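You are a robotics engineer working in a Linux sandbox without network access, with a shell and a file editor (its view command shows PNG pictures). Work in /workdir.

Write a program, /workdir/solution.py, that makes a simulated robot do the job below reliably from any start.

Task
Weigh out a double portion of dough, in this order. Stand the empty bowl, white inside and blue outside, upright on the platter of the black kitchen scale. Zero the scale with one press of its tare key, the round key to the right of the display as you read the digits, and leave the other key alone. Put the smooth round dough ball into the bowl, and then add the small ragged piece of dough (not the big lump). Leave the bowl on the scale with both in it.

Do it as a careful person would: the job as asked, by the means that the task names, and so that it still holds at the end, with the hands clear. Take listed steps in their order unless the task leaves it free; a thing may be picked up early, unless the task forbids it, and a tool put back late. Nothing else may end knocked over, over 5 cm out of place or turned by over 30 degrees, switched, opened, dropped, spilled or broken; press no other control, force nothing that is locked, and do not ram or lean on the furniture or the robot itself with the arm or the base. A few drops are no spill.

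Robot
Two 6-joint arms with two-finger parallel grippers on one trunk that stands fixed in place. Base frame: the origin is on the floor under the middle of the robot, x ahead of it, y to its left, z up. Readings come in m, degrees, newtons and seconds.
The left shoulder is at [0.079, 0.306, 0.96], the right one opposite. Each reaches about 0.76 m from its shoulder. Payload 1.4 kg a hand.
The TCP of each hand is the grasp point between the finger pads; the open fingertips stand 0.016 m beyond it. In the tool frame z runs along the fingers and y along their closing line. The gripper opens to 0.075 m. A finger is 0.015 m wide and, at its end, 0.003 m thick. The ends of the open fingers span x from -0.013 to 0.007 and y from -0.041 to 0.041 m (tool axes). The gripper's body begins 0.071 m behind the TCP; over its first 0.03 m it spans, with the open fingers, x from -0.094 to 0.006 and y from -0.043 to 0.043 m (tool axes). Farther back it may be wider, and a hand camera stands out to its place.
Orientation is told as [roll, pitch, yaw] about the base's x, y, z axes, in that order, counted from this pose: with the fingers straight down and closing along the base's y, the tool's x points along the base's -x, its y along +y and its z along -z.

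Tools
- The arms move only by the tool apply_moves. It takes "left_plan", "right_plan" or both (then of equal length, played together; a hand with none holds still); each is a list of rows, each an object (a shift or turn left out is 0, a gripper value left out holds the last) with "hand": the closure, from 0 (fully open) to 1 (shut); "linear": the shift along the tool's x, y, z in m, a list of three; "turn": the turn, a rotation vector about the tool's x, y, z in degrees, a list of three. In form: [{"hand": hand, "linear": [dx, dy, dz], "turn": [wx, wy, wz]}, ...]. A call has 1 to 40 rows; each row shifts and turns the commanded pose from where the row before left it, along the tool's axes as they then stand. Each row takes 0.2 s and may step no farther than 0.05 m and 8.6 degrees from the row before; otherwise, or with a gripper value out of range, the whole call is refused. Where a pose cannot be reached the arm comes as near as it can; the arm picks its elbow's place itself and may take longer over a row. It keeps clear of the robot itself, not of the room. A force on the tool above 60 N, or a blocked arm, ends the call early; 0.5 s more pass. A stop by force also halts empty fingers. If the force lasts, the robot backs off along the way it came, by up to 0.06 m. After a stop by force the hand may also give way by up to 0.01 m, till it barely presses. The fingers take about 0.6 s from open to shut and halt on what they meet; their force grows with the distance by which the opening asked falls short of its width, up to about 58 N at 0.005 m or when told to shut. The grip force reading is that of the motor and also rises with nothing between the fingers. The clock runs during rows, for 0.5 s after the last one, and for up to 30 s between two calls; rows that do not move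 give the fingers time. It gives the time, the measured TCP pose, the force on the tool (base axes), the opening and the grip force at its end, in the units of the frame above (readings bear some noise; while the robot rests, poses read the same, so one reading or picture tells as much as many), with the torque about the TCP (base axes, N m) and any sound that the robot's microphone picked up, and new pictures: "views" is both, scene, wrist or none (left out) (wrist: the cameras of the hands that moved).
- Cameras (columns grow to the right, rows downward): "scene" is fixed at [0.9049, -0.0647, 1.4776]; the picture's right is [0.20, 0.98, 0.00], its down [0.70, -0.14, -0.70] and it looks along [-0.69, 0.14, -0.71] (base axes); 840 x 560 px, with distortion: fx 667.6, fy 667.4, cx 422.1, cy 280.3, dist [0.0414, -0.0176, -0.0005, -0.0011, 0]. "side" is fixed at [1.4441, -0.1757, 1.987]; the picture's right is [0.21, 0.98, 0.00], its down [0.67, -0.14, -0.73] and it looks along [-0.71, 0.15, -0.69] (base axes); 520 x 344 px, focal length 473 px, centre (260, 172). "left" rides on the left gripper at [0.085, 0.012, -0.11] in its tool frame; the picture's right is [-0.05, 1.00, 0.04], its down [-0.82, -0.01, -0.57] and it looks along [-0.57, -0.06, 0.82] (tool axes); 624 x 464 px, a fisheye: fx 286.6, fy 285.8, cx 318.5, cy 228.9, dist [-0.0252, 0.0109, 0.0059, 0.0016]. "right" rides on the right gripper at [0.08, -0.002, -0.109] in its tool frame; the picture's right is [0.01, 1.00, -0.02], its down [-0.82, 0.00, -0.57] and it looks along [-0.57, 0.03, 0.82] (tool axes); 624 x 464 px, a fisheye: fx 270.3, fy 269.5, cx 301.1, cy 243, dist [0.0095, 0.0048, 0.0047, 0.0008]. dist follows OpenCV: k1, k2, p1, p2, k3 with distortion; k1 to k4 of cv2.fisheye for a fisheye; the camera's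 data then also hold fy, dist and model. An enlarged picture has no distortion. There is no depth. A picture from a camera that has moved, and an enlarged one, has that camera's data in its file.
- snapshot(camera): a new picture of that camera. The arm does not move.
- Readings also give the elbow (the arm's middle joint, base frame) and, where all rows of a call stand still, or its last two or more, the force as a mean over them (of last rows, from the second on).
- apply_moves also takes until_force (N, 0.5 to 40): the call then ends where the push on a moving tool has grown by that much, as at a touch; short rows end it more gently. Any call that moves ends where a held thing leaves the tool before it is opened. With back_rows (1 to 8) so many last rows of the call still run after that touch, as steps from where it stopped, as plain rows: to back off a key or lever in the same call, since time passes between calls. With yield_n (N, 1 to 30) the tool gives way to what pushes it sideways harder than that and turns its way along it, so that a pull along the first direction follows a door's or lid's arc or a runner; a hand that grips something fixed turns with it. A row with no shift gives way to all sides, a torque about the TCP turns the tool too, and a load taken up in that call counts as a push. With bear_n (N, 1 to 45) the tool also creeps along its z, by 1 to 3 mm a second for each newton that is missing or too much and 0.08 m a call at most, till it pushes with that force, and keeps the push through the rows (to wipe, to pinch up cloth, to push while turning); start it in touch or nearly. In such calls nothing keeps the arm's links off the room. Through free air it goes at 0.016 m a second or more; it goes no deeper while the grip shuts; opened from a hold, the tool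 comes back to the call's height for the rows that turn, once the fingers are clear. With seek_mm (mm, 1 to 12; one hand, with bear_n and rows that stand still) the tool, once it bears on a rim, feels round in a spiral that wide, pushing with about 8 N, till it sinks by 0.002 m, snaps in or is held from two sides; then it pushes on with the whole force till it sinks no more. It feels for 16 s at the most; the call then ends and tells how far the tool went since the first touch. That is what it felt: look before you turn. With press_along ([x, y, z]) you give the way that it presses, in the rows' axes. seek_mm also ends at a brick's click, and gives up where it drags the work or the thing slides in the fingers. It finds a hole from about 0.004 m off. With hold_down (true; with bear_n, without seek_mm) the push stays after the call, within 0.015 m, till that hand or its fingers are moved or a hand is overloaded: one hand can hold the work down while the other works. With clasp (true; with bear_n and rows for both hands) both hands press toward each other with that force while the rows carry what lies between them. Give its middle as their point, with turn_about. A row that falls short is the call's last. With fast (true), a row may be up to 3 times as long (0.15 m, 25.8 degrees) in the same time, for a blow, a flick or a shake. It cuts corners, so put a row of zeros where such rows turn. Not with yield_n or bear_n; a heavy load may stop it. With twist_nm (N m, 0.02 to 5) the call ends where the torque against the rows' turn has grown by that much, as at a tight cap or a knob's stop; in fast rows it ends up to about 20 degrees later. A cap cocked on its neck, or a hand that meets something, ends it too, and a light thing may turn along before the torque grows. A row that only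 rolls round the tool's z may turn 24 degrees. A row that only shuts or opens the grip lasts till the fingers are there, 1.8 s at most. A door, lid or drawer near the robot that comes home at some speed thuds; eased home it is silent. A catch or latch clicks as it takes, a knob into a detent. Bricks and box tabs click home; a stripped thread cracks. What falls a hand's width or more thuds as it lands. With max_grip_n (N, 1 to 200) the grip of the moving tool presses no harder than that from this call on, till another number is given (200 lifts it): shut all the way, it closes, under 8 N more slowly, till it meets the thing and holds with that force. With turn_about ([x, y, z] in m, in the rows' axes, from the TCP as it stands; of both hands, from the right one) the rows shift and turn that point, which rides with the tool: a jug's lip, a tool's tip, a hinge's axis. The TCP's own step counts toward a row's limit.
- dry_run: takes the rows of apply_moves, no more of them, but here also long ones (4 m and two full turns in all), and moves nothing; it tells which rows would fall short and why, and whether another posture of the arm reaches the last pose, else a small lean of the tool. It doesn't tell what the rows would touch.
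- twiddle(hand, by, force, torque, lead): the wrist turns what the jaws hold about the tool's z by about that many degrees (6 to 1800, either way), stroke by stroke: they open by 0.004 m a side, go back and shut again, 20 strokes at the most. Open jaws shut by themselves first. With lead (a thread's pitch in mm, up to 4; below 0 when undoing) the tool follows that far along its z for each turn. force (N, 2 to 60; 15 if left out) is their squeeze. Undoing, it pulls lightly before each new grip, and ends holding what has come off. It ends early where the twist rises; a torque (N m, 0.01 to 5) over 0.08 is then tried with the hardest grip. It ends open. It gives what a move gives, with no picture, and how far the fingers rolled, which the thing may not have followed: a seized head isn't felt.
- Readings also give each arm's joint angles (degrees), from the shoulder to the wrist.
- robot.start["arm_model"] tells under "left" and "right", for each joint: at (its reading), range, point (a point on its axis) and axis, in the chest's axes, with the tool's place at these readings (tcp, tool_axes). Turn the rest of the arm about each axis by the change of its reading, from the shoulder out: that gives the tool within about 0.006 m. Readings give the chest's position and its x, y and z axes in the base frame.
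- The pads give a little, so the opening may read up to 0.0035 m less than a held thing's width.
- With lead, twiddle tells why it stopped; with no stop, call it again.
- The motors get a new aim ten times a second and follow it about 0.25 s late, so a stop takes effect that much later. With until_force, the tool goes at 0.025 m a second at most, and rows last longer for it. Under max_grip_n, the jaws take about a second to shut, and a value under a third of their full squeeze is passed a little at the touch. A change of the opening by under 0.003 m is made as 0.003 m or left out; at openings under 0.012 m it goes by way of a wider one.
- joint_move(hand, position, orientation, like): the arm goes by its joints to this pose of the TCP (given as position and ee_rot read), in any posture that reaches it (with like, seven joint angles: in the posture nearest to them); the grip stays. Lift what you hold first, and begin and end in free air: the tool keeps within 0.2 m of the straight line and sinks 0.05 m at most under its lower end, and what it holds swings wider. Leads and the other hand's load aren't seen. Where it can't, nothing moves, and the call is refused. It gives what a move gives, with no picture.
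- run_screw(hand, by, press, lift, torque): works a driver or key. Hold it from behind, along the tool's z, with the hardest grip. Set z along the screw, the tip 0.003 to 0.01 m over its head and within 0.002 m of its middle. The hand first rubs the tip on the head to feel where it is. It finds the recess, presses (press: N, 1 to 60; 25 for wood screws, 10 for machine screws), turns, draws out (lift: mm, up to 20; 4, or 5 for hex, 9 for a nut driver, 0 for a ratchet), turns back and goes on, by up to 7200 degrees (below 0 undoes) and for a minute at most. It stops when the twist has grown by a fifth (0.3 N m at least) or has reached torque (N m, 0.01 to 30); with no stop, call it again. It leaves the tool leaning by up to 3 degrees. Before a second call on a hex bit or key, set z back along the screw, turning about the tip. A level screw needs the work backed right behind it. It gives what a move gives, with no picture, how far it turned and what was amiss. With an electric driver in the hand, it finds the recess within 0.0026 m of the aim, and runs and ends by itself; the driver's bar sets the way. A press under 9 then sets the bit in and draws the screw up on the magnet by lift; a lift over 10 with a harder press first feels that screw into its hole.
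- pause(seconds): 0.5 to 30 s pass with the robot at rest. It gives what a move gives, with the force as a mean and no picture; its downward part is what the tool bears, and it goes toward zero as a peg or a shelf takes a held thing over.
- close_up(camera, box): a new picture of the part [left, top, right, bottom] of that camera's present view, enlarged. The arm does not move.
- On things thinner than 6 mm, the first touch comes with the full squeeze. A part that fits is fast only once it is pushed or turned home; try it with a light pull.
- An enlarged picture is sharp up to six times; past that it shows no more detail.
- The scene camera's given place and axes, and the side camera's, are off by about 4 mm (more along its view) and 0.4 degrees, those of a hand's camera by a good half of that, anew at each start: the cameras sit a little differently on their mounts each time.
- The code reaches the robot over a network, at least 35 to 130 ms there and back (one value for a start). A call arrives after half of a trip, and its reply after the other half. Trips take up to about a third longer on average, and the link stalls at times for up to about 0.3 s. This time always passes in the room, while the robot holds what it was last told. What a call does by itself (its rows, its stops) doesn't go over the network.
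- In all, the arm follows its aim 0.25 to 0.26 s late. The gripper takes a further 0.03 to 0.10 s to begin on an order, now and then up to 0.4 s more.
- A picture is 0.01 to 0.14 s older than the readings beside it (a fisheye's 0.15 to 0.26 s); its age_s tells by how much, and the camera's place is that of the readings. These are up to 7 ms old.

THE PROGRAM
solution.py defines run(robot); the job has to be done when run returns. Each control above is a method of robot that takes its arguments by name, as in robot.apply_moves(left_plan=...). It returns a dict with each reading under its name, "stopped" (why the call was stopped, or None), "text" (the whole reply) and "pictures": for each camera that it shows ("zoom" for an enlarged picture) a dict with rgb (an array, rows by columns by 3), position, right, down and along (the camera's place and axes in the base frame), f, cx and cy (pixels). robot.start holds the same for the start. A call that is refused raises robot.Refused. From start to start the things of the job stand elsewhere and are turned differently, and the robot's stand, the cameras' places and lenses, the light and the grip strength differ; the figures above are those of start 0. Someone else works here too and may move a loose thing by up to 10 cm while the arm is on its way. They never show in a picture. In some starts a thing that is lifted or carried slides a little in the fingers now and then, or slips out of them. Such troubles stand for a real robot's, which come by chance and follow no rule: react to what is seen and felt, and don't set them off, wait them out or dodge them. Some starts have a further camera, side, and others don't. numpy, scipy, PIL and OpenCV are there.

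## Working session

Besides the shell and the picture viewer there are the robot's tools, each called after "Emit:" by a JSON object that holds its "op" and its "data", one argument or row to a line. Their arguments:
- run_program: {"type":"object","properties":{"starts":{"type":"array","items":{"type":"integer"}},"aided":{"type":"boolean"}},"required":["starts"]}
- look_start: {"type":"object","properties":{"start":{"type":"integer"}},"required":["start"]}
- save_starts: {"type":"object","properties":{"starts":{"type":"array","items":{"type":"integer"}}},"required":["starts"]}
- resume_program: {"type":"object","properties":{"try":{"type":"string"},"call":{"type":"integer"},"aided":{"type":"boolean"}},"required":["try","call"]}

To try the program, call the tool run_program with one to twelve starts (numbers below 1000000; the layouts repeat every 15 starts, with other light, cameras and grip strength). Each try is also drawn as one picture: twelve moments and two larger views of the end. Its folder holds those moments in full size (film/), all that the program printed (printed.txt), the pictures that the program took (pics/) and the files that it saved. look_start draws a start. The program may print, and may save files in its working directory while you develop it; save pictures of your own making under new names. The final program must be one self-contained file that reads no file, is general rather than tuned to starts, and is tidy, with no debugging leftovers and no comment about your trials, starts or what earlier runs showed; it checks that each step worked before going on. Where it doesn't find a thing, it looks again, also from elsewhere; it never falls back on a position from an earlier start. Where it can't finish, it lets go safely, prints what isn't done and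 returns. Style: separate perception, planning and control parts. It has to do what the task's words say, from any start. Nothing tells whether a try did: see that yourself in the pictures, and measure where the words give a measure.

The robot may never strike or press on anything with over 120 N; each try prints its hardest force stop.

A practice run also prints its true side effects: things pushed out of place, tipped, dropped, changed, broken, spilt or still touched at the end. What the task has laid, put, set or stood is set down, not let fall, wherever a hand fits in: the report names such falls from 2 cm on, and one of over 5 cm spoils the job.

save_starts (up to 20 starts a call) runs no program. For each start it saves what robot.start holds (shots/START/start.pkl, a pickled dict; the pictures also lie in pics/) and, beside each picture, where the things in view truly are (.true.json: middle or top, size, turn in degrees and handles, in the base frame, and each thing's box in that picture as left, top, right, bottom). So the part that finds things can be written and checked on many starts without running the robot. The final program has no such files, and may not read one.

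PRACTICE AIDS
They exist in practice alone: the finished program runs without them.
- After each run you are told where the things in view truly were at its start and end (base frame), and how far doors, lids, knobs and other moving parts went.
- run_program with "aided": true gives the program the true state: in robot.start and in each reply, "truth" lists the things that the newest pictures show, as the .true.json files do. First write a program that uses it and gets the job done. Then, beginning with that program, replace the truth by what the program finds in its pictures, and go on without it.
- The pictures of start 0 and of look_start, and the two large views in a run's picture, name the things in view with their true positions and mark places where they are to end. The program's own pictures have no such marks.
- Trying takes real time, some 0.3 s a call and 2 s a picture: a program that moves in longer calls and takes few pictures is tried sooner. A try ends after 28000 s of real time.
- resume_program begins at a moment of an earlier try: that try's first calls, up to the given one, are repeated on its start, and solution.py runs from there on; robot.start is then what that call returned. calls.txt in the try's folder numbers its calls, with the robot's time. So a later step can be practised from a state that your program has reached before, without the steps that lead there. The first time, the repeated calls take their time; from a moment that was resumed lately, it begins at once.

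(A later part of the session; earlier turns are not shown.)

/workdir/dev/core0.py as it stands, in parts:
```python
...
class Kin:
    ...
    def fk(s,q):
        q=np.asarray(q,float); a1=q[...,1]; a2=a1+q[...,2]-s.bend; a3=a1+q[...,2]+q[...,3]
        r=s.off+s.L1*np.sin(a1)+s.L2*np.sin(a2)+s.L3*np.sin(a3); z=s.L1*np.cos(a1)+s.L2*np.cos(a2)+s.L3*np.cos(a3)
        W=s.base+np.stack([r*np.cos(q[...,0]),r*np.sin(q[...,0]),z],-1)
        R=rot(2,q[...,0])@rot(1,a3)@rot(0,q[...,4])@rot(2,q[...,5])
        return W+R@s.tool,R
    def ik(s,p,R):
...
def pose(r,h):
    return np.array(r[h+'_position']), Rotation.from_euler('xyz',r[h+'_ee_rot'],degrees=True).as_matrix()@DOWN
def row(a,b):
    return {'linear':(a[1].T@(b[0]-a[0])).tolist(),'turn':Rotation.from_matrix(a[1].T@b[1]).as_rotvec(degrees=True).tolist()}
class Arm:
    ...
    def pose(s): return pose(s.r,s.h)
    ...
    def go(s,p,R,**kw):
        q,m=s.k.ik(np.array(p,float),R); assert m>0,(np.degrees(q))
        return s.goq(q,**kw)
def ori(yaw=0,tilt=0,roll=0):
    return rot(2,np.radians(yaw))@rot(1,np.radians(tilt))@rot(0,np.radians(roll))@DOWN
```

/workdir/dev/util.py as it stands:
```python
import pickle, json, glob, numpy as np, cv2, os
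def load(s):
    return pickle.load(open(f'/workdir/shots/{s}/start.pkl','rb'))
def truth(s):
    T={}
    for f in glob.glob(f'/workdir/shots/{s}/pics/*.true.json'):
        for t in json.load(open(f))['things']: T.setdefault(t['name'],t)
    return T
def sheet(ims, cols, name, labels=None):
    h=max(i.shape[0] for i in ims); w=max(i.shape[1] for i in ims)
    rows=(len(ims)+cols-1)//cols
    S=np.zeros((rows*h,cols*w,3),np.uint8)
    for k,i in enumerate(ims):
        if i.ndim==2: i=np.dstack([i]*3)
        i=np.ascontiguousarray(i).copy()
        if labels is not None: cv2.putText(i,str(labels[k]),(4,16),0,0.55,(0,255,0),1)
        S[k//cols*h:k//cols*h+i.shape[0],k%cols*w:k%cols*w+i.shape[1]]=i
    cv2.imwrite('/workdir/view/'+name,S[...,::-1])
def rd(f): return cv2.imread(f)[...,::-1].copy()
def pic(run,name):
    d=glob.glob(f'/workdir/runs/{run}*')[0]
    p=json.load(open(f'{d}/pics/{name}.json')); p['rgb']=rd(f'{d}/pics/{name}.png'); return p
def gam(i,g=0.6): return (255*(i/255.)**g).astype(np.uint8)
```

```bash
cd /workdir/dev; mkdir -p parts; cat > parts/10_geom.py <<'E'
# ---------------------------------------------------------------- geometry

UP = np.array([0.0, 0.0, 1.0])
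FINGERS_DOWN = np.diag([-1.0, 1.0, -1.0])


def unit(v):
    v = np.asarray(v, float)
    return v / np.linalg.norm(v, axis=-1, keepdims=True)


def norm(v):
    return np.linalg.norm(v, axis=-1)


def rot(axis, angle):
    """Rotation matrices about coordinate axis 0, 1 or 2."""
    angle = np.asarray(angle, float)
    i, j = (axis + 1) % 3, (axis + 2) % 3
    R = np.zeros(angle.shape + (3, 3))
    R[..., axis, axis] = 1
    R[..., i, i] = R[..., j, j] = np.cos(angle)
    R[..., j, i] = np.sin(angle)
    R[..., i, j] = -np.sin(angle)
    return R


def turn(vector):
    return Rotation.from_rotvec(vector).as_matrix()


def turn_of(R):
    return Rotation.from_matrix(R).as_rotvec()


def heading(angle):
    """Level unit vectors at these compass angles."""
    angle = np.asarray(angle, float)
    return np.stack([np.cos(angle), np.sin(angle), np.zeros_like(angle)], -1)


E
cat > parts/20_view.py <<'E'
# ---------------------------------------------------------------- perception

def blur(image, sigma):
    return cv2.GaussianBlur(np.asarray(image, np.float32), (0, 0), sigma)


def disc(radius):
    return cv2.getStructuringElement(cv2.MORPH_ELLIPSE, (2 * int(radius) + 1,) * 2)


class View:
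    """A picture together with its camera's lens and place."""

    def __init__(self, picture):
        self.rgb = np.asarray(picture["rgb"], np.float32)
        self.p = np.array(picture["position"], float)
        u, _, vt = np.linalg.svd(np.array([picture[k] for k in ("right", "down", "along")], float).T)
        self.R = u @ vt
        self.focal = np.array([picture["f"], picture.get("fy", picture["f"])], float)
        self.centre = np.array([picture["cx"], picture["cy"]], float) - 0.5
        self.fisheye = picture.get("model") == "fisheye"
        self.dist = np.array(picture.get("dist", np.zeros(5)), float)
        self.size = np.array(self.rgb.shape[1::-1])
        self.free = np.ones(self.rgb.shape[:2], np.uint8)  # 0 where the robot blocks the view

    def project(self, points):
        c = (np.asarray(points, float) - self.p) @ self.R
        k = self.dist
        if self.fisheye:
            r = norm(c[..., :2]) + 1e-12
            t = np.arctan2(r, c[..., 2])
            t2 = t * t
            n = c[..., :2] * (t * (1 + t2 * (k[0] + t2 * (k[1] + t2 * (k[2] + t2 * k[3])))) / r)[..., None]
            seen = t < 1.12
        else:
            n = c[..., :2] / np.maximum(c[..., 2:], 1e-6)
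            r2 = (n * n).sum(-1, keepdims=True)
            seen = r2[..., 0] < (1.5 if k.any() else 30.0)
            tangential = k[[3, 2]]
            n = n * (1 + r2 * (k[0] + r2 * (k[1] + r2 * k[4])) + 2 * (n @ tangential)[..., None]) + r2 * tangential
        return np.where(seen[..., None], n * self.focal + self.centre, -1e4)

    def rays(self, pixels):
        n = ((np.asarray(pixels, float) - self.centre) / self.focal).reshape(-1, 1, 2)
        undistort = cv2.fisheye.undistortPoints if self.fisheye else cv2.undistortPoints
        n = undistort(n, np.eye(3), self.dist).reshape(-1, 2)
        return unit(np.c_[n, np.ones(len(n))] @ self.R.T)

    def sample(self, points):
        """The colours at a 2-D array of points, and whether each is in view."""
        uv = self.project(points).astype(np.float32)
        rgb = cv2.remap(self.rgb, uv, None, cv2.INTER_LINEAR, borderMode=cv2.BORDER_REPLICATE)
        seen = cv2.remap(self.free, uv, None, cv2.INTER_NEAREST) > 0
        return rgb, seen & ~self.behind_beam(points)

    def behind_beam(self, points):
        way = np.asarray(points, float) - self.p + 1e-9
        a, b = (BEAM_LOW - self.p) / way, (BEAM_HIGH - self.p) / way
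        return np.maximum(np.minimum(a, b).max(-1), 0) < np.minimum(np.maximum(a, b).min(-1), 1)

    def at_height(self, points, z):
        """Where the lines of sight through these points have the height z."""
        way = np.asarray(points, float) - self.p
        return self.p + way * ((z - self.p[2]) / way[..., 2])[..., None]


def level_grid(centre, half, step):
    """A square of points on the level plane through centre; rows run along y, columns along x."""
    t = np.arange(-round(half / step), round(half / step) + 1) * step
    x, y = np.meshgrid(t, t)
    return np.asarray(centre, float) + np.stack([x, y, np.zeros_like(x)], -1)


E
cat > parts/25_reg.py <<'E'
def grain(view, grid, fine):
    """The table's pattern on a level grid, freed of the lighting, and where it is seen."""
    rgb, seen = view.sample(grid)
    seen &= rgb.sum(-1) > 20
    inside = cv2.erode(cv2.morphologyEx(seen.astype(np.uint8), cv2.MORPH_CLOSE, disc(3)), disc(2)).astype(np.float32)
    level = np.log(rgb.mean(-1) + 25) * inside
    detail = blur(level, fine) / (blur(inside, fine) + 1e-4) - blur(level, 4 * fine) / (blur(inside, 4 * fine) + 1e-4)
    detail *= inside
    return detail / np.sqrt(blur(detail ** 2, 4 * fine) + 0.008 ** 2), inside


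def grid_flow(view, points):
    """How points of a level plane shift in x and y when the camera shifts and turns: shape (..., 2, 6)."""
    way = points - view.p
    motion = np.concatenate([np.broadcast_to(np.eye(3), way.shape[:-1] + (3, 3)),
                             np.cross(np.eye(3), way[..., None, :])], -2)
    slope = (way[..., :2] / way[..., 2:])[..., None, :]
    return np.swapaxes(motion[..., :2] - slope * motion[..., 2:], -1, -2)


def vote_for_turn(view, reference, table_z, span):
    """Turns the view by the rotation, up to span about each axis, on which most patches of the table agree."""
    height = view.p[2] - table_z
    step, half, reach = max(0.002, height / 110), 10, 22
    grid = level_grid([*view.p[:2], table_z], min(2.5 * height, 0.55), step)
    mine, inside = grain(view, grid, 1.0)
    theirs, known = grain(reference, grid, 1.0)
    theirs = np.pad(theirs, reach)
    maps, middles = [], []
    for i in range(half, len(grid) - half, half):
        for j in range(half, len(grid) - half, half):
            patch = np.s_[i - half:i + half + 1, j - half:j + half + 1]
            if inside[patch].mean() > 0.9 and known[i, j] and mine[patch].std() > 0.3:
                around = theirs[i - half:i + half + 1 + 2 * reach, j - half:j + half + 1 + 2 * reach]
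                match = cv2.matchTemplate(around, mine[patch], cv2.TM_CCORR) / mine[patch].size
                maps.append(np.pad(cv2.dilate(np.maximum(match, 0) ** 2, np.ones((3, 3))), 1))
                middles.append(grid[i, j])
    if len(maps) < 6:
        return
    t = np.arange(-span, span + 1e-6, np.radians(0.75))
    turns = np.stack(np.meshgrid(t, t, t), -1).reshape(-1, 3)
    votes = np.zeros(len(turns))
    for match, flow in zip(maps, grid_flow(view, np.array(middles))):
        j, i = np.clip(np.rint(flow[:, 3:] @ turns.T / step).astype(int) + reach + 1, 0, 2 * reach + 2)
        votes += match[i, j]
    view.R = turn(turns[votes.argmax()]) @ view.R


def register(view, reference, table_z, span):
    """Corrects a hand view's place until its table pattern matches the reference's; gives the matched area."""
    first_p, first_R = view.p.copy(), view.R.copy()
    vote_for_turn(view, reference, table_z, span)
    height = view.p[2] - table_z
    prior = np.diag([1 / 0.012 ** 2] * 3 + [1 / 0.06 ** 2] * 3)
    for step, rounds in ((0.005, 4), (0.003, 4), (0.0018, 4)):
        grid = level_grid([*view.p[:2], table_z], min(2.5 * height, 0.45), step)
        theirs, known = grain(reference, grid, 1.0)
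        flow = grid_flow(view, grid) / step
        trust = 1 / (1 + (norm(grid - view.p) ** 2 / height / 0.6) ** 2)
        for _ in range(rounds):
            mine, inside = grain(view, grid, 1.0)
            match = 2 * blur(mine * theirs, 6) / (blur(mine ** 2 + theirs ** 2, 6) + 0.1) * inside * known
            weight = np.clip((match - 0.3) / 0.5, 0, 1) ** 2 * trust * 0.05
            used = weight > 0
            gy, gx = np.gradient((mine + theirs) / 2)
            J = gx[used, None] * flow[used, 0] + gy[used, None] * flow[used, 1]
            information = J.T @ (J * weight[used, None]) + prior
            drift = np.r_[view.p - first_p, turn_of(view.R @ first_R.T)]
            change = np.linalg.solve(information, J.T @ (weight * (mine - theirs))[used] - prior @ drift)
            view.p, view.R = view.p + change[:3], turn(change[3:]) @ view.R
    global DBG; DBG = (mine, theirs, match)
    return (match > 0.6).sum() * step ** 2, np.linalg.inv(information)


E
cat > head.py <<'E'
import numpy as np, cv2
from scipy.spatial.transform import Rotation
BEAM_LOW=np.array([-0.08,-0.43,0.80]); BEAM_HIGH=np.array([0.16,0.43,0.86])
for f in ('10_geom','20_view','25_reg'): exec(open(f'/workdir/dev/parts/{f}.py').read())
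from core0 import pose, Kin
def mask_hand(v,P,R,gap):
    for s in (-1,1):
        g=gap/2
        pts=np.array([[x,s*(g+t),z] for x,z,T in [(.007,.016,.003),(-.005,.016,.003),(.007,-.062,.028),(-.09,-.062,.028),(-.09,-.05,.028),(.007,-.05,.028)] for t in (0,T)])
        pts=np.concatenate([pts[:,None]*(1-t)+pts[None]*t for t in (0,.25,.5)]).reshape(-1,3)
        uv=v.project(P+pts@R.T); uv=uv[uv[:,0]>-5000]
        cv2.fillConvexPoly(v.free,cv2.convexHull(uv.astype(np.int32)),0)
    pts=np.array([[x,y,z] for x in (-.094,.006) for y in (-.06,.06) for z in (-.058,-.085,-.13)])
    uv=v.project(P+pts@R.T); uv=uv[uv[:,0]>-5000]
    cv2.fillConvexPoly(v.free,cv2.convexHull(uv.astype(np.int32)),0)
    v.free=cv2.erode(v.free,disc(8))
E
cat > t_reg.py <<'E'
from util import *; import head; from head import *; import time,sys
np.set_printoptions(suppress=True,linewidth=200)
for d in sorted(glob.glob('../runs/005*')):
    o=pickle.load(open(d+'/e2.pkl','rb')); zt=o['truth']['cereal bowl']['foot_top_z'][0]
    ref=View(o['scene']['pictures']['scene']); ims=[]; print(d)
    for r in o['views']:
        v=View(r['pictures']['left']); P,R=pose(r,'left'); mask_hand(v,P,R,.075)
        tp=v.R.T@(P-v.p); tR=v.R.T@R; t=time.time()
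        a,C=register(v,ref,zt,np.radians(7.5))
        P2=v.p+v.R@tp; R2=v.R@tR; k=Kin('left')
        print(P.round(2),'A %3.0f'%(a*1e4),'dp',((P2-P)*1e3).round(1),'dR(tool)',np.degrees(turn_of(R.T@R2)).round(1),'dq',np.degrees(k.ik(P2,R2)[0]-k.ik(P,R)[0]).round(1),'%.1fs'%(time.time()-t))
        m,th,ma=head.DBG
        ims.append(cv2.resize(np.clip(np.dstack([m*50+128,th*50+128,ma*255]),0,255).astype(np.uint8),(400,400)))
        ims.append(cv2.resize(r['pictures']['left']['rgb'],(400,300)))
    sheet(ims[:8]+ims[-4:],4,'r'+d.split('start')[1]+'.png')
E
python3 t_reg.py
```

```text
../runs/005_start10
[0.4  0.16 0.79] A 1825 dp [ 9.3 -9.3  6.3] dR(tool) [ 1.4  2.6 -5.7] dq [ 0.4  3.4 -6.8  4.9  2.5 -4.9] 0.9s
[0.32 0.15 0.93] A 2014 dp [ 4.2 -9.4  3.6] dR(tool) [ 1.8  2.4 -5.6] dq [ 0.6  2.5 -3.6  2.6  2.5 -4.8] 0.7s
[0.33 0.16 0.84] A 2127 dp [  5.5 -10.9   6.3] dR(tool) [ 2.   2.2 -5.5] dq [ 0.4  2.4 -4.8  3.8  2.4 -4.9] 0.8s
[0.29 0.16 0.78] A 1920 dp [  6.9 -10.    5.8] dR(tool) [ 2.   2.3 -5.6] dq [ 0.7  2.1 -4.3  3.7  2.4 -4.7] 0.8s
[0.3  0.15 0.78] A 1756 dp [  9.5 -11.2   6.8] dR(tool) [ 1.2  2.7 -5.6] dq [ 0.2  2.  -4.2  3.7  2.5 -4.9] 0.8s
[0.34 0.15 0.84] A 2138 dp [ 6.8 -9.9  6.2] dR(tool) [ 2.1  2.2 -5.6] dq [ 0.6  2.5 -5.   3.8  2.5 -4.8] 0.8s
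[0.33 0.01 0.79] A 542 dp [-7.8 -2.7 -8.9] dR(tool) [-1.3  1.2 -4.5] dq [-0.7  1.2  0.6 -0.1 -0.2 -4.6] 0.8s
[0.33 0.02 0.78] A 587 dp [-6.5 -4.1 -9.3] dR(tool) [-1.9  0.9 -4.4] dq [-0.8  1.9 -0.8  0.8 -0.1 -4.4] 0.8s
[0.32 0.02 0.93] A 1873 dp [ 2.6 -4.4  1.3] dR(tool) [ 0.3  2.9 -5.5] dq [ 1.1  2.5 -3.7  3.   2.3 -4.3] 0.7s
[ 0.33 -0.05  0.85] A 874 dp [ 0.8  4.7 -0.5] dR(tool) [ 2.6  1.8 -5.7] dq [ 1.7  1.9 -3.1  3.6  2.4 -3.8] 0.7s
[ 0.33 -0.05  0.85] A 1280 dp [ 1.3 -2.6 -1.1] dR(tool) [-0.4  3.1 -4.8] dq [ 1.1  2.3 -3.5  3.3  2.4 -4. ] 0.8s
[ 0.33 -0.05  0.85] A 1076 dp [ 4.   8.6 -2.6] dR(tool) [ 2.3 -2.  -5.9] dq [ 2.   2.3 -3.4  3.5  2.3 -3.5] 0.8s
../runs/005_start14
[0.32 0.34 0.93] A 1589 dp [-1.2 -7.7  0.4] dR(tool) [ 3.3 -0.7 -4.8] dq [ 1.  -0.8  0.8 -0.5  3.1 -3.9] 0.7s
[0.32 0.34 0.93] A 1584 dp [-1.2 -7.8  0.4] dR(tool) [ 3.3 -0.7 -4.8] dq [ 0.9 -0.8  0.9 -0.5  3.1 -3.9] 0.7s
[0.29 0.34 0.83] A 1358 dp [ 0.4 -8.8  0.7] dR(tool) [ 3.6 -0.6 -4.7] dq [ 0.9 -0.5  0.3 -0.2  3.2 -3.9] 0.8s
[0.25 0.34 0.78] A 959 dp [  0.7 -12.    1. ] dR(tool) [ 3.4 -0.8 -4.5] dq [ 0.3 -0.8  0.6 -0.4  3.3 -4.3] 0.8s
[0.26 0.34 0.78] A 1258 dp [  4.3 -10.3   1.8] dR(tool) [ 3.4 -0.1 -4.3] dq [ 0.3 -0.7  0.6 -0.5  3.2 -4. ] 0.8s
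[0.28 0.34 0.83] A 1330 dp [-0.1 -9.3 -0.2] dR(tool) [ 3.7 -0.4 -5. ] dq [ 0.9 -0.4  0.5 -0.3  3.2 -4.2] 0.8s
[0.32 0.28 0.93] A 1533 dp [-1.1 -6.1  0.7] dR(tool) [ 3.  -0.2 -4.9] dq [ 1.  -0.7  0.7 -0.4  2.7 -3.9] 0.7s
[0.24 0.28 0.84] A 972 dp [ 0.6 -8.1  0.9] dR(tool) [ 3.3 -0.2 -4.8] dq [ 1.  -0.5  0.3 -0.3  2.8 -4. ] 0.8s
[0.2  0.28 0.78] A 680 dp [ 1.3 -8.6  1.8] dR(tool) [ 3.4 -0.  -4.8] dq [ 1.  -0.4 -0.1  0.2  2.8 -3.9] 0.8s
[0.21 0.28 0.78] A 787 dp [ 4.5 -9.4  2.6] dR(tool) [ 3.3  0.5 -4.4] dq [ 0.5 -0.5  0.2 -0.2  3.  -4. ] 0.8s
[0.24 0.28 0.83] A 905 dp [ 0.2 -9.2  0.3] dR(tool) [ 3.6  0.1 -5.2] dq [ 1.  -0.2  0.3 -0.3  3.1 -4.4] 0.7s
[0.32 0.2  0.93] A 1391 dp [-0.3 -5.1  0.3] dR(tool) [ 2.6  0.5 -5.1] dq [ 1.  -0.3  0.5 -0.4  2.4 -4.1] 0.7s
[0.31 0.2  0.84] A 1292 dp [ 0.8 -6.4  1.3] dR(tool) [ 3.1  0.1 -4.6] dq [ 0.9 -0.5  0.5 -0.6  2.6 -4. ] 0.7s
[0.28 0.2  0.79] A 1050 dp [ 1.6 -6.   2.1] dR(tool) [ 3.2  0.1 -4.8] dq [ 1.1 -0.5  0.4 -0.4  2.5 -3.9] 0.8s
[0.28 0.2  0.78] A 1023 dp [ 4.5 -7.3  2.9] dR(tool) [ 2.9  0.9 -4.4] dq [ 0.7 -0.3  0.1 -0.4  2.6 -3.9] 0.8s
[0.31 0.2  0.83] A 1248 dp [ 1.5 -4.8  1.6] dR(tool) [ 3.4  0.1 -5.1] dq [ 1.3 -0.6  0.6 -0.6  2.7 -4. ] 0.8s
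[0.32 0.2  0.93] A 1322 dp [-2.9 -5.2  1.2] dR(tool) [ 2.3  0.8 -5. ] dq [ 0.9 -0.6  0.6 -0.   2.5 -4.1] 0.7s
[0.39 0.01 0.84] A 562 dp [-3.7  2.3 -0.5] dR(tool) [ 1.7  0.7 -5.3] dq [ 1.1 -0.3  0.7  0.3  1.9 -4.3] 0.8s
[0.38 0.01 0.84] A 349 dp [-4.7  6.  -3.5] dR(tool) [ 2.   2.9 -5.3] dq [ 1.7 -3.   6.2 -4.3  3.5 -3.5] 0.8s
[0.39 0.01 0.84] A 487 dp [-3.   7.2 -2.8] dR(tool) [ 1.  -1.4 -5. ] dq [ 1.3 -0.2  1.  -0.2  1.8 -3.7] 0.7s
../runs/005_start2
[0.32 0.27 0.95] A 1402 dp [ 1.6 -4.1 -5.8] dR(tool) [ 3.2 -3.7 -0.1] dq [ 0.8 -3.   4.  -4.9  2.8  0.5] 0.7s
[0.32 0.27 0.95] A 1399 dp [ 1.6 -3.5 -5.9] dR(tool) [ 3.2 -3.7 -0.2] dq [ 0.9 -3.   4.1 -5.   2.8  0.6] 0.7s
[0.31 0.28 0.85] A 1142 dp [ 0.1 -4.  -8.9] dR(tool) [ 3.1 -3.6 -0. ] dq [ 0.7 -2.4  4.1 -5.5  2.6  0.4] 0.8s
[0.28 0.28 0.8 ] A 880 dp [ 0.4 -4.2 -6.9] dR(tool) [ 2.9 -4.  -0.2] dq [ 0.7 -2.7  4.  -5.5  2.4  0.2] 0.8s
[0.28 0.28 0.79] A 961 dp [ 2.  -2.8 -5.8] dR(tool) [ 3.9 -2.8  0.7] dq [ 0.9 -2.1  3.5 -5.1  2.5  0.8] 0.8s
[0.31 0.28 0.84] A 1102 dp [ 0.3 -3.  -8.5] dR(tool) [ 3.4 -3.6 -0.3] dq [ 1.  -2.4  4.1 -5.4  2.7  0.4] 0.8s
[0.32 0.21 0.94] A 1494 dp [ 0.9 -4.5 -5.6] dR(tool) [ 3.6 -2.9 -0.2] dq [ 0.7 -2.8  4.  -4.9  2.6  0.2] 0.7s
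[0.24 0.21 0.85] A 852 dp [ 0.9 -4.  -6.8] dR(tool) [ 3.9 -3.1  0.1] dq [ 1.  -2.4  3.4 -5.   2.6  0.4] 0.8s
[0.2  0.21 0.8 ] A 711 dp [ 0.1 -4.5 -6.7] dR(tool) [ 3.9 -2.7  0.3] dq [ 0.9 -1.8  3.2 -5.   2.6  0.4] 0.8s
[0.21 0.21 0.79] A 736 dp [ 1.6 -4.4 -4.2] dR(tool) [ 4.2 -1.9  1. ] dq [ 0.7 -1.9  3.1 -4.9  2.4  0.6] 0.8s
[0.24 0.21 0.84] A 841 dp [ 0.1 -4.5 -7.5] dR(tool) [ 3.9 -2.9  0.2] dq [ 0.8 -2.1  3.5 -5.1  2.6  0.2] 0.8s
[0.32 0.13 0.94] A 1315 dp [-1.2 -5.5 -4.8] dR(tool) [ 4.  -2.1  0. ] dq [ 0.4 -3.   4.8 -5.4  2.6 -0.2] 0.7s
[0.32 0.13 0.8 ] A 1186 dp [-1.4 -5.4 -5.1] dR(tool) [ 3.8 -2.8  0.6] dq [ 0.2 -3.   5.3 -6.3  2.4 -0.1] 0.8s
[0.33 0.13 0.79] A 1050 dp [-0.5 -3.3 -3.7] dR(tool) [ 4.3 -1.   1.1] dq [ 0.6 -2.3  4.6 -5.7  2.5  0.4] 0.8s
[0.32 0.13 0.94] A 1268 dp [-3.5 -6.3 -1.8] dR(tool) [ 3.8 -1.4 -0.4] dq [ 0.1 -2.9  4.  -4.3  2.6 -0.4] 0.7s
```

View /workdir/view/r14.png

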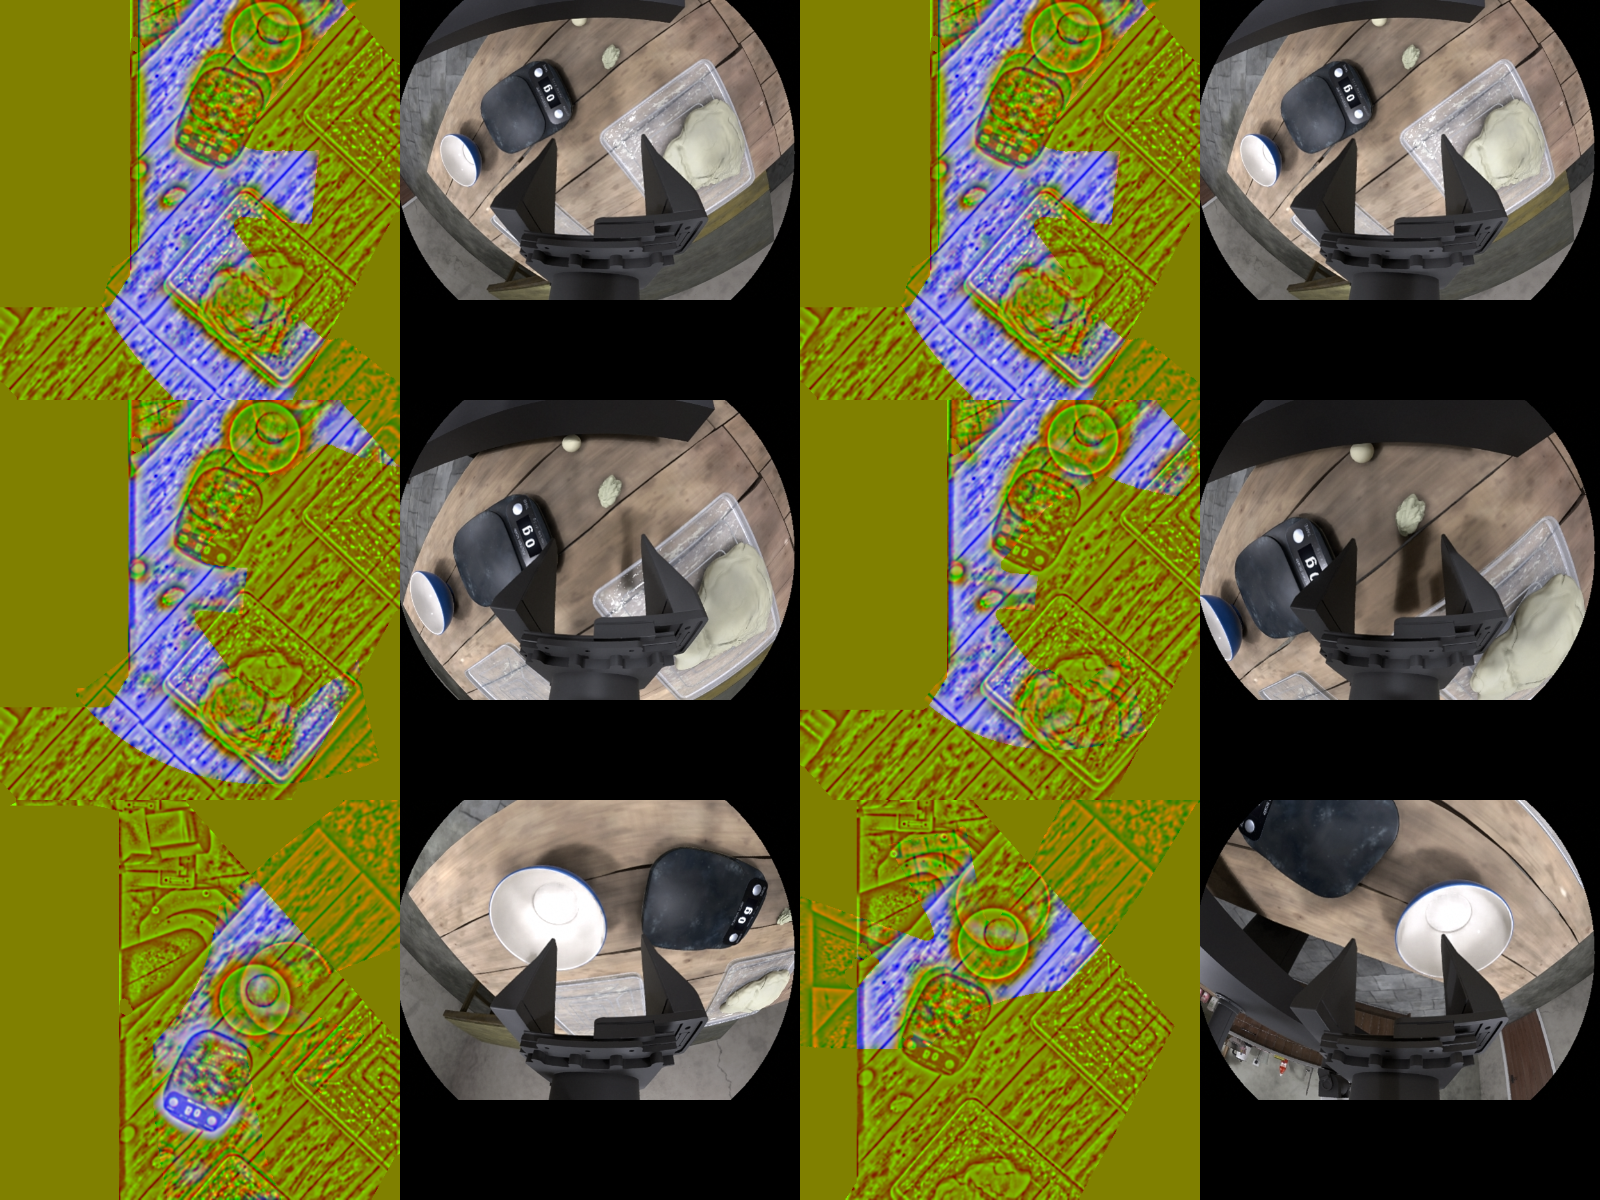

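```bash
cd /workdir/dev; cat > e3.py <<'E'
import re
def run(robot):
    A=Arm(robot,'left'); k=A.k; rng=np.random.default_rng(1); out=[]
    A.go([.42,.25,.93],ori())
    cur=k.fk(A.qc)
    while len(out)<260:
        mode=rng.random()
        R=rot(1,np.radians(rng.uniform(0,65)))@ori(rng.uniform(-125,125),rng.uniform(-10,25))
        y=rng.uniform(.15,.35)
        if mode<.85: z=rng.uniform(.715,.76); a=np.array([.31,y,z]); b=np.array([.07,y,z])
        else:
            R=ori(rng.uniform(-100,100),rng.uniform(-10,35),rng.uniform(-25,25)); y=rng.uniform(.08,.15); z=rng.uniform(.8,.85); a=np.array([.31,y,z]); b=np.array([.13,y,z])
        q,m=k.ik(a+np.linspace(0,.8,9)[:,None]*(b-a),R[None].repeat(9,0))
        if m.min()<.03: continue
        P,Rs=k.fk(A.qc+np.linspace(0,1,6)[:,None]*(q[0]-A.qc))
        rows=[row((P[i],Rs[i]),(P[i+1],Rs[i+1])) for i in range(5)]+[row((a,R),(b,R))]
        out.append((a,b,R,robot.dry_run(left_plan=rows)['text']))
    pickle.dump((out,robot.start),open('e3.pkl','wb'))
    def log(t): print(t,np.degrees(A.qc-A.q()).round(2),A.r['left_position'],A.r['left_force'],A.r['stopped'],A.r['time_s'])
    # absolute resync
    A.r=robot.joint_move(hand='left',position=[.41,.25,.92],orientation=[0,0,0],like=A.r['left_joint angles']); A.qc=k.ik(np.array([.41,.25,.92]),ori())[0]; log('jm')
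    L=[]
    for p,R in (([.36,.36],ori()),([.28,.38],ori(20,25)),([.44,.2],ori(-40,0,15))):
        A.go(p+[.8],R,hand=1); A.go(p+[.75],R); log('above')
        for z in (.74,.73,.72,.71,.70):
            A.go(p+[z],R,step=.005,hold=3); log(z); L.append((A.qc.copy(),A.q(),A.r['left_force'],A.r['left_moment']))
        A.go(p+[.8],R)
    A.go(p+[.76],ori())
    A.r=robot.apply_moves(left_plan=[{'linear':[0,0,.01]}]*8,until_force=6); log('until'); print([l for l in A.r['text'].split('\n') if not re.match('left_|right_|chest',l)])
    A.r=robot.apply_moves(left_plan=[{'linear':[0,0,-.025]}]*2); log('up .05')
    pickle.dump(L,open('e3b.pkl','wb'))
E
cat core0.py e3.py > ../solution.py
```

```text
(no output)
```

Emit:
{"op": "run_program", "data": {
  "starts": [0],
  "aided": true
}}

```text
start 0: the program ran to its end; ended at 62 s after 289 calls; force stops 0; side effects: none; picture: runs/006_start0/film.png
truly, at the start (base frame, m): cereal bowl middle [0.435, -0.046, 0.754], turned 123.0 degrees; scale platter top [0.288, 0.179, 0.748], turned -136.0 degrees; tare key middle [0.183, 0.221, 0.741], slid to -0.0 (shut 0.0, open 0.002); dough ball middle [0.09, 0.335, 0.733]; torn dough piece middle [0.171, 0.392, 0.728]; power key middle [0.251, 0.286, 0.741], slid to -0.0 (shut 0.0, open 0.002); dough lump middle [0.356, 0.603, 0.746]; kitchen scale middle [0.268, 0.201, 0.734], turned -136.0 degrees; dough tray middle [0.382, 0.583, 0.729], turned 128.0 degrees
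truly, at the end (base frame, m): cereal bowl middle [0.435, -0.046, 0.754], turned 123.0 degrees; scale platter top [0.288, 0.179, 0.748], turned -136.0 degrees; tare key middle [0.183, 0.221, 0.741], slid to -0.0 (shut 0.0, open 0.002); dough ball middle [0.09, 0.335, 0.733]; torn dough piece middle [0.171, 0.392, 0.728]; kitchen scale middle [0.268, 0.201, 0.734], turned -136.0 degrees; power key middle [0.251, 0.286, 0.741], slid to -0.0 (shut 0.0, open 0.002); ball tray middle [0.674, 0.2, 0.729], turned 130.0 degrees; dough tray middle [0.381, 0.582, 0.729], turned 128.0 degrees; dough lump middle [0.355, 0.602, 0.746]
truly, parts that move: tare key slides from 0 (shut) to 2 (open) mm: -0 at the start, -0 to -0 on the way, -0 at the end; power key slides from 0 (shut) to 2 (open) mm: -0 at the start, -0 to -0 on the way, -0 at the end
jm [-0.11 -0.99  0.48 -0.39 -0.11 -0.21] [0.41, 0.2505, 0.9163] [6.5, -0.8, 1.6] None 16.9
above [-0.24  0.41  0.45 -0.44  0.03 -0.34] [0.3626, 0.3621, 0.7534] [0.9, -1.2, 2.1] None 19.7
0.74 [-0.22  0.76  0.1  -0.35  0.01 -0.32] [0.3619, 0.3618, 0.7443] [-0.1, -0.6, 1.4] None 21.4
0.73 [-0.06  1.13  0.32 -1.14  0.05 -0.26] [0.362, 0.361, 0.7372] [0.5, 0.9, 2.3] None 23.2
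0.72 [-0.05  2.76  0.48 -3.03  0.06 -0.25] [0.362, 0.361, 0.7371] [-4.5, -1.1, 12.6] None 24.9
0.71 [-0.11  4.23  0.95 -5.38  0.04 -0.31] [0.362, 0.3613, 0.7372] [-3.6, -0.9, 19.3] None 26.7
0.7 [-0.26  5.64  1.49 -7.83  0.03 -0.36] [0.362, 0.3621, 0.7373] [-5.7, -1.1, 27.4] None 28.4
above [-0.04  0.5  -0.08 -0.11 -0.36 -0.31] [0.281, 0.3797, 0.7521] [0.0, -0.8, 2.4] None 32.6
0.74 [-0.05  1.81  0.25 -2.16 -0.35 -0.32] [0.2811, 0.3798, 0.7522] [-2.0, -1.4, 7.2] None 34.4
0.73 [-0.04  2.8   1.03 -4.53 -0.25 -0.31] [0.2821, 0.3804, 0.7521] [-0.6, -1.2, 12.4] None 36.1
0.72 [ 0.05  4.1   1.28 -6.58 -0.29 -0.22] [0.2823, 0.3799, 0.7522] [0.7, 0.3, 18.1] None 37.9
0.71 [-0.03  4.99  2.04 -9.33 -0.2  -0.2 ] [0.282, 0.3804, 0.7528] [2.8, 1.7, 22.5] None 39.6
0.7 [ 1.000e-02  5.870e+00  2.420e+00 -1.199e+01 -2.100e-01 -1.700e-01] [0.2801, 0.3795, 0.7531] [4.0, 1.4, 27.9] None 41.4
above [-0.11  0.52  0.02 -0.01 -0.37  0.33] [0.4415, 0.1988, 0.753] [0.7, -0.1, 2.1] None 46.6
0.74 [-0.1   0.76 -0.11 -0.1  -0.38  0.24] [0.4413, 0.1989, 0.7442] [-1.0, -0.2, 1.6] None 48.4
0.73 [-0.02  1.04 -0.15 -0.36 -0.37  0.32] [0.441, 0.1984, 0.736] [0.1, 0.1, 1.7] None 50.1
0.72 [ 0.03  2.37 -0.08 -1.81 -0.25  0.25] [0.4411, 0.1984, 0.7355] [-4.8, 1.9, 7.0] None 51.9
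0.71 [ 0.3   3.67 -0.05 -3.26  0.73  0.25] [0.4415, 0.1991, 0.7355] [-6.6, 1.1, 12.5] None 53.7
0.7 [ 0.6   4.65  0.6  -5.52  1.34  0.19] [0.4415, 0.1988, 0.7353] [-8.6, -0.5, 18.4] None 55.4
until [ 0.19 -1.69 -0.52  2.35  0.24 -0.21] [0.4402, 0.1995, 0.7457] [-3.7, 0.4, 0.3] stopped in row 4 (left hand): the force on the tool changed by as much as was asked; the commanded pose now lies on the row's line, as far along as the tool got 60.9
['time_s: 60.9', "left joints allow a turn about the tool's z of: [130.0, -100.0]", "stopped in row 4 (left hand): the force on the tool changed by as much as was asked; the commanded pose now lies on the row's line, as far along as the tool got"]
up .05 [-0.13  3.47  0.9  -5.05  0.25 -0.23] [0.4363, 0.2027, 0.7891] [0.3, -0.3, -2.6] None 61.9
```

```bash
cd /workdir/dev; cat > t_col.py <<'E'
from util import *; from core0 import *; import re, itertools
np.set_printoptions(suppress=True,linewidth=200)
out,S=pickle.load(open('../runs/006_start0/e3.pkl','rb'))
P,R=pose(S,'left'); c=S['pictures']['left']; cp=R.T@(c['position']-P); cR=R.T@np.array([c['right'],c['down'],c['along']]).T
def seg(a,b,st=.001):
    a=np.array(a,float);b=np.array(b,float); return a+np.linspace(0,1,int(np.linalg.norm(b-a)/st)+2)[:,None]*(b-a)
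def box(c,h,R=np.eye(3)):
    V=np.array(list(itertools.product((-1,1),repeat=3)))
    return np.concatenate([seg(c+R@(a*h),c+R@(b*h)) for a,b in itertools.combinations(V,2) if (a!=b).sum()==1])
def parts(gap=.075):
    cc=cp-cR[:,2]*.011; root=np.array([-.044,0,cc[2]]); d=cc-root; L=np.linalg.norm(d); d/=L
    F=[]
    for s in (-1,1):
        rings=[[(x,s*(gap/2+y),z) for x,y in ((x0,0),(.007,0),(.007,t),(x0,t))] for z,x0,t in ((.016,-.005,.003),(-.012,-.028,.009),(-.05,-.075,.026),(-.062,-.09,.026))]
        for a,b in zip(rings,rings[1:]):
            F+=[seg(a[i],b[i]) for i in range(4)]
        for a in rings: F+=[seg(a[i],a[i-1]) for i in range(4)]
    return dict(cube=box(cc,np.full(3,.011),cR),strut=box((cc+root)/2,np.array([L/2,.005,.005]),np.c_[d,np.cross([0,0,1],d),[0,0,1]]),
      plate=box(np.array([-.044,0,-.078]),np.array([.05,.043,.007])),finger=np.concatenate(F),
      motor=np.concatenate([seg([-.044+.029*np.cos(t),.029*np.sin(t),-.085],[-.044+.029*np.cos(t),.029*np.sin(t),-.195]) for t in np.arange(24)*np.pi/12]))
lo=np.array([-.08,-.43,.8]);hi=np.array([.16,.43,.86])
def sd(X):
    d=np.maximum(lo-X,X-hi); return np.linalg.norm(np.maximum(d,0),axis=-1)+np.minimum(d.max(-1),0)
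if __name__=='__main__':
  Pt=parts(); res={}; import collections
  print(collections.Counter(re.sub(r'-?[\d.]+','#',o[3])[:110] for o in out))
  for a,b,R,t in out:
    m=re.search(r"short: row 6 \(row 6: the arm would meet the robot's body; short by ([\d.]+) m and 0.0",t)
    if not m: continue
    p=b+[float(m[1]),0,0]
    D={k:sd(p+v@R.T) for k,v in Pt.items()}; k=min(D,key=lambda k:D[k].min())
    res.setdefault(k,[]).append((round(D[k].min()*1e3,1),*(Pt[k][D[k].argmin()]*1e3).round()))
  for k,v in res.items():
    v=np.array(sorted(v)); print(k,len(v),np.percentile(v[:,0],[0,10,25,50,75,90,100])); print(v[np.linspace(0,len(v)-1,14).astype(int)].T)
  L=pickle.load(open('../runs/006_start0/e3b.pkl','rb')); K=Kin('left'); A=[];B=[]
  for qc,q,F,M in L:
    p,R=K.fk(q); J=np.array([np.r_[(K.fk(q+e*1e-5)[0]-p),Rotation.from_matrix(K.fk(q+e*1e-5)[1]@R.T).as_rotvec()]/1e-5 for e in np.eye(6)])
    A.append(qc-q);B.append(-J@np.r_[F,M])
  A=np.array(A);B=np.array(B); print((A*B).sum(0)/(A*A).sum(0))
E
python3 t_col.py
```

```text
Counter({"left hand would fall short: row # (row #: the arm would meet the robot's body; short by # m and # degrees; no ": 260})
strut 6 [-3.3   -3.    -2.4   -1.25  -0.175  0.7    1.3  ]
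[[  -3.3   -3.3   -3.3   -2.7   -2.7   -2.7   -1.5   -1.5   -1.    -1.    -1.     0.1    0.1    1.3]
 [  48.    48.    48.    50.    50.    50.    74.    74.    65.    65.    65.    44.    44.    39. ]
 [   3.     3.     3.    14.    14.    14.    16.    16.     5.     5.     5.     3.     3.    13. ]
 [-113.  -113.  -113.  -113.  -113.  -113.  -113.  -113.  -113.  -113.  -113.  -113.  -113.  -113. ]]
finger 211 [-0.2   2.    3.35  5.2   8.1  10.8  17.2 ]
[[ -0.2   1.8   2.5   3.2   3.8   4.2   4.9   5.7   6.3   7.5   8.4   9.6  12.   17.2]
 [  7.    7.    7.    7.    7.    7.    7.   -1.    7.    7.  -75.  -90.  -90.  -90. ]
 [ 59.  -64.  -58.  -52.   40.  -53.  -64.   64.  -53.  -64.  -64.  -64.  -64.  -64. ]
 [-39.  -50.  -37.  -25.   16.  -26.  -50.  -50.  -26.  -55.  -50.  -62.  -62.  -62. ]]
cube 40 [-7.1   -5.4   -2.375 -1.     0.325  2.92   9.4  ]
[[  -7.1   -5.4   -3.7   -2.9   -2.    -1.8   -1.3   -0.8   -0.7   -0.2    0.4    1.7    3.1    9.4]
 [  95.    95.    95.    96.    95.    96.    96.   102.    98.    96.   108.   108.    96.    95. ]
 [  23.    17.    13.     5.     8.     2.     3.     2.     1.     1.     2.     2.     1.    23. ]
 [-103.  -103.  -103.  -103.  -103.  -103.  -103.  -113.  -107.  -103.  -121.  -121.  -103.  -102. ]]
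plate 3 [-1.3   0.1   2.2   5.7   7.25  8.18  8.8 ]
[[ -1.3  -1.3  -1.3  -1.3  -1.3  -1.3  -1.3   5.7   5.7   5.7   5.7   5.7   5.7   8.8]
 [  6.    6.    6.    6.    6.    6.    6.  -94.  -94.  -94.  -94.  -94.  -94.    6. ]
 [-43.  -43.  -43.  -43.  -43.  -43.  -43.   43.   43.   43.   43.   43.   43.   43. ]
 [-80.  -80.  -80.  -80.  -80.  -80.  -80.  -85.  -85.  -85.  -85.  -85.  -85.  -83. ]]
[56.89954068 65.91853901 58.71150471 15.44597126 14.36550444  3.19365126]
```

```bash
cd /workdir/dev; cat > t_col2.py <<'E'
from t_col import *
from scipy.optimize import least_squares
D=[]
for a,b,R,t in out:
    m=re.search(r"short by ([\d.]+) m and ([\d.]+)",t); D.append((b+[float(m[1]),0,0],R))
print(sorted(set(round(d[0][0],3) for d in D))[:30])
Ps=np.array([d[0] for d in D]);Rs=np.array([d[1] for d in D])
def sg(a,b,n=40): a=np.array(a);b=np.array(b); return a+np.linspace(0,1,n)[:,None]*(b-a)
def model(v,gap=.075):
    x1,t0,t1,t2,xh,zh,back,cube,sz,tip,zb=v
    cc=cp-cR[:,2]*back; F=[]
    for s in (-1,1):
        rings=[[(x,s*(gap/2+y),z) for x,y in ((x0,0),(x1,0),(x1,t),(x0,t))] for z,x0,t in ((tip,-.005,t0),(-.012,-.028,t1),(zh,xh,t2),(zb,xh,t2))]
        for a,b in zip(rings,rings[1:]): F+=[sg(a[i],b[i]) for i in range(4)]
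        for a in rings: F+=[sg(a[i],a[i-1],60) for i in range(4)]
    V=np.array(list(itertools.product((-1,1),repeat=3)))
    C=np.concatenate([sg(cc+cR@(a*cube),cc+cR@(b*cube),15) for a,b in itertools.combinations(V,2) if (a!=b).sum()==1])
    St=np.concatenate([sg([-.044,y,sz],[cc[0],cc[1]+y,sz],100) for y in (-.005,.005)])
    return [np.concatenate(F),C,St,box(np.array([-.044,0,-.078]),np.array([.05,.043,.007]))]
v0=np.array([.007,.003,.009,.026,-.085,-.05,.011,.011,-.114,.016,-.062,.002])
def dist(v): return np.array([sd(Ps[:,None]+X@Rs.transpose(0,2,1)).min(1) for X in model(v[:-1])])
def f(v): return np.r_[(dist(v).min(0)-v[-1])*1e3,(v-v0)*300]
r=least_squares(f,v0,loss='soft_l1',x_scale=.001,diff_step=1e-2,max_nfev=20); print(r.x.round(4)); d=dist(r.x)
for k in range(4):
    e=(d.min(0)-r.x[-1])[d.argmin(0)==k]*1e3
    if len(e): print(k,len(e),np.percentile(e,[0,10,25,50,75,90,100]).round(1))
E
python3 t_col2.py
```

```text
[np.float64(0.124), np.float64(0.133), np.float64(0.136), np.float64(0.139), np.float64(0.141), np.float64(0.142), np.float64(0.145), np.float64(0.147), np.float64(0.148), np.float64(0.15), np.float64(0.151), np.float64(0.154), np.float64(0.158), np.float64(0.159), np.float64(0.16), np.float64(0.161), np.float64(0.162), np.float64(0.163), np.float64(0.164), np.float64(0.165), np.float64(0.166), np.float64(0.167), np.float64(0.168), np.float64(0.169), np.float64(0.17), np.float64(0.172), np.float64(0.174), np.float64(0.175), np.float64(0.176), np.float64(0.178)]
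[ 0.0028  0.      0.0062  0.0227 -0.0965 -0.0589  0.0154  0.0034 -0.1255  0.013  -0.075   0.0101]
0 227 [-5.8 -2.5 -1.3  0.1  1.3  2.3  5. ]
1 25 [-6.5 -5.6 -1.7  0.1  1.6  1.9  2.8]
2 5 [-1.9 -1.7 -1.4  0.2  0.5  2.3  3.6]
3 3 [-11.4 -10.7  -9.8  -8.3  -6.3  -5.2  -4.4]
```

```bash
cd /workdir/dev; cat > t_reach.py <<'E'
from t_col import *
K=Kin('left'); rng=np.random.default_rng(0)
G=np.array(list(itertools.product(np.arange(-120,121,7.5),np.arange(-25,56,3.),np.arange(-45,46,5.))))
Rs=ori(G[:,0],G[:,1],G[:,2])
gap=.042
X=np.concatenate([v[::5] for v in parts(gap).values()]+[np.array([[x,y,.016] for x in (-.005,.007) for y in (-gap/2-.003,gap/2+.003)]),np.array([[-.135,0,-.137]])]).astype('f4')
for s in (0,14,3,12,11,6,7,13):
    T=truth(s); ball=np.array(T['dough ball']['centre']); zt=T['cereal bowl']['foot_top_z'][0]
    for bt in ([0,0,.008],[.002,0,.012],[.005,0,.016]):
        P=ball-Rs@np.array(bt); q,m=K.ik(P,Rs)
        ok=(m>.05)&((P[:,2]+(Rs[:,2]@X.T).min(1))>zt+.001)
        i=np.where(ok)[0]
        d=np.concatenate([sd(P[j,None]+X@Rs[j].transpose(0,2,1)).min(1) for j in np.array_split(i,20)])
        o=np.argsort(-d)[:3]
        print(s,ball,bt,[(round(d[k]*1e3),G[i[k]].tolist()) for k in o])
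E
python3 t_reach.py
```

```text
0 [0.09  0.335 0.733] [0, 0, 0.008] [(-13, [-7.5, 41.0, 0.0]), (-13, [0.0, 41.0, 0.0]), (-13, [0.0, 41.0, 5.0])]
0 [0.09  0.335 0.733] [0.002, 0, 0.012] [(-10, [-7.5, 44.0, 0.0]), (-10, [0.0, 44.0, 0.0]), (-11, [7.5, 44.0, 0.0])]
0 [0.09  0.335 0.733] [0.005, 0, 0.016] [(-7, [-15.0, 44.0, 0.0]), (-7, [-7.5, 44.0, 0.0]), (-7, [0.0, 44.0, 0.0])]
14 [0.136 0.281 0.725] [0, 0, 0.008] [(6, [-30.0, 41.0, -5.0]), (6, [-22.5, 41.0, -5.0]), (5, [-15.0, 41.0, -5.0])]
14 [0.136 0.281 0.725] [0.002, 0, 0.012] [(11, [-22.5, 44.0, 0.0]), (11, [-15.0, 44.0, 0.0]), (10, [-7.5, 44.0, 0.0])]
14 [0.136 0.281 0.725] [0.005, 0, 0.016] [(12, [-22.5, 44.0, 0.0]), (12, [22.5, 41.0, 10.0]), (12, [-15.0, 44.0, 0.0])]
3 [0.142 0.404 0.741] [0, 0, 0.008] [(18, [0.0, 41.0, 5.0]), (18, [0.0, 41.0, 0.0]), (18, [0.0, 41.0, -5.0])]
3 [0.142 0.404 0.741] [0.002, 0, 0.012] [(23, [0.0, 44.0, 0.0]), (21, [7.5, 44.0, 0.0]), (20, [0.0, 41.0, 0.0])]
3 [0.142 0.404 0.741] [0.005, 0, 0.016] [(26, [0.0, 44.0, 0.0]), (24, [7.5, 44.0, 0.0]), (23, [0.0, 41.0, -10.0])]
12 [0.147 0.316 0.738] [0, 0, 0.008] [(21, [0.0, 41.0, 5.0]), (21, [0.0, 41.0, 0.0]), (20, [-7.5, 41.0, -5.0])]
12 [0.147 0.316 0.738] [0.002, 0, 0.012] [(25, [0.0, 41.0, 5.0]), (24, [0.0, 44.0, 0.0]), (24, [-7.5, 44.0, 0.0])]
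12 [0.147 0.316 0.738] [0.005, 0, 0.016] [(27, [0.0, 41.0, 5.0]), (27, [-7.5, 44.0, 0.0]), (26, [0.0, 44.0, 0.0])]
11 [0.149 0.39  0.738] [0, 0, 0.008] [(22, [0.0, 41.0, 5.0]), (22, [0.0, 41.0, 0.0]), (22, [7.5, 41.0, 5.0])]
11 [0.149 0.39  0.738] [0.002, 0, 0.012] [(25, [0.0, 41.0, 5.0]), (25, [-7.5, 44.0, 0.0]), (25, [0.0, 44.0, 0.0])]
11 [0.149 0.39  0.738] [0.005, 0, 0.016] [(27, [-7.5, 44.0, 0.0]), (27, [0.0, 41.0, 5.0]), (27, [7.5, 41.0, 5.0])]
6 [0.156 0.272 0.73 ] [0, 0, 0.008] [(16, [-30.0, 41.0, -5.0]), (16, [-22.5, 41.0, 0.0]), (16, [7.5, 41.0, 5.0])]
6 [0.156 0.272 0.73 ] [0.002, 0, 0.012] [(20, [-7.5, 44.0, 0.0]), (20, [-15.0, 44.0, 0.0]), (20, [-22.5, 44.0, 0.0])]
6 [0.156 0.272 0.73 ] [0.005, 0, 0.016] [(23, [-7.5, 44.0, 0.0]), (23, [-15.0, 44.0, 0.0]), (23, [-30.0, 41.0, -10.0])]
7 [0.172 0.234 0.728] [0, 0, 0.008] [(24, [-37.5, 41.0, -5.0]), (23, [-30.0, 41.0, -5.0]), (22, [-22.5, 41.0, -5.0])]
7 [0.172 0.234 0.728] [0.002, 0, 0.012] [(30, [-30.0, 41.0, -10.0]), (29, [-7.5, 44.0, 0.0]), (29, [-15.0, 44.0, 0.0])]
7 [0.172 0.234 0.728] [0.005, 0, 0.016] [(34, [-30.0, 41.0, -10.0]), (34, [-7.5, 44.0, 0.0]), (34, [-15.0, 44.0, 0.0])]
13 [0.182 0.246 0.722] [0, 0, 0.008] [(30, [-37.5, 41.0, -5.0]), (30, [-45.0, 41.0, -5.0]), (29, [-30.0, 41.0, -5.0])]
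13 [0.182 0.246 0.722] [0.002, 0, 0.012] [(36, [-7.5, 44.0, 0.0]), (36, [-15.0, 44.0, 0.0]), (36, [0.0, 44.0, 0.0])]
13 [0.182 0.246 0.722] [0.005, 0, 0.016] [(43, [-37.5, 41.0, -10.0]), (41, [-30.0, 41.0, -10.0]), (41, [-7.5, 44.0, 0.0])]
```

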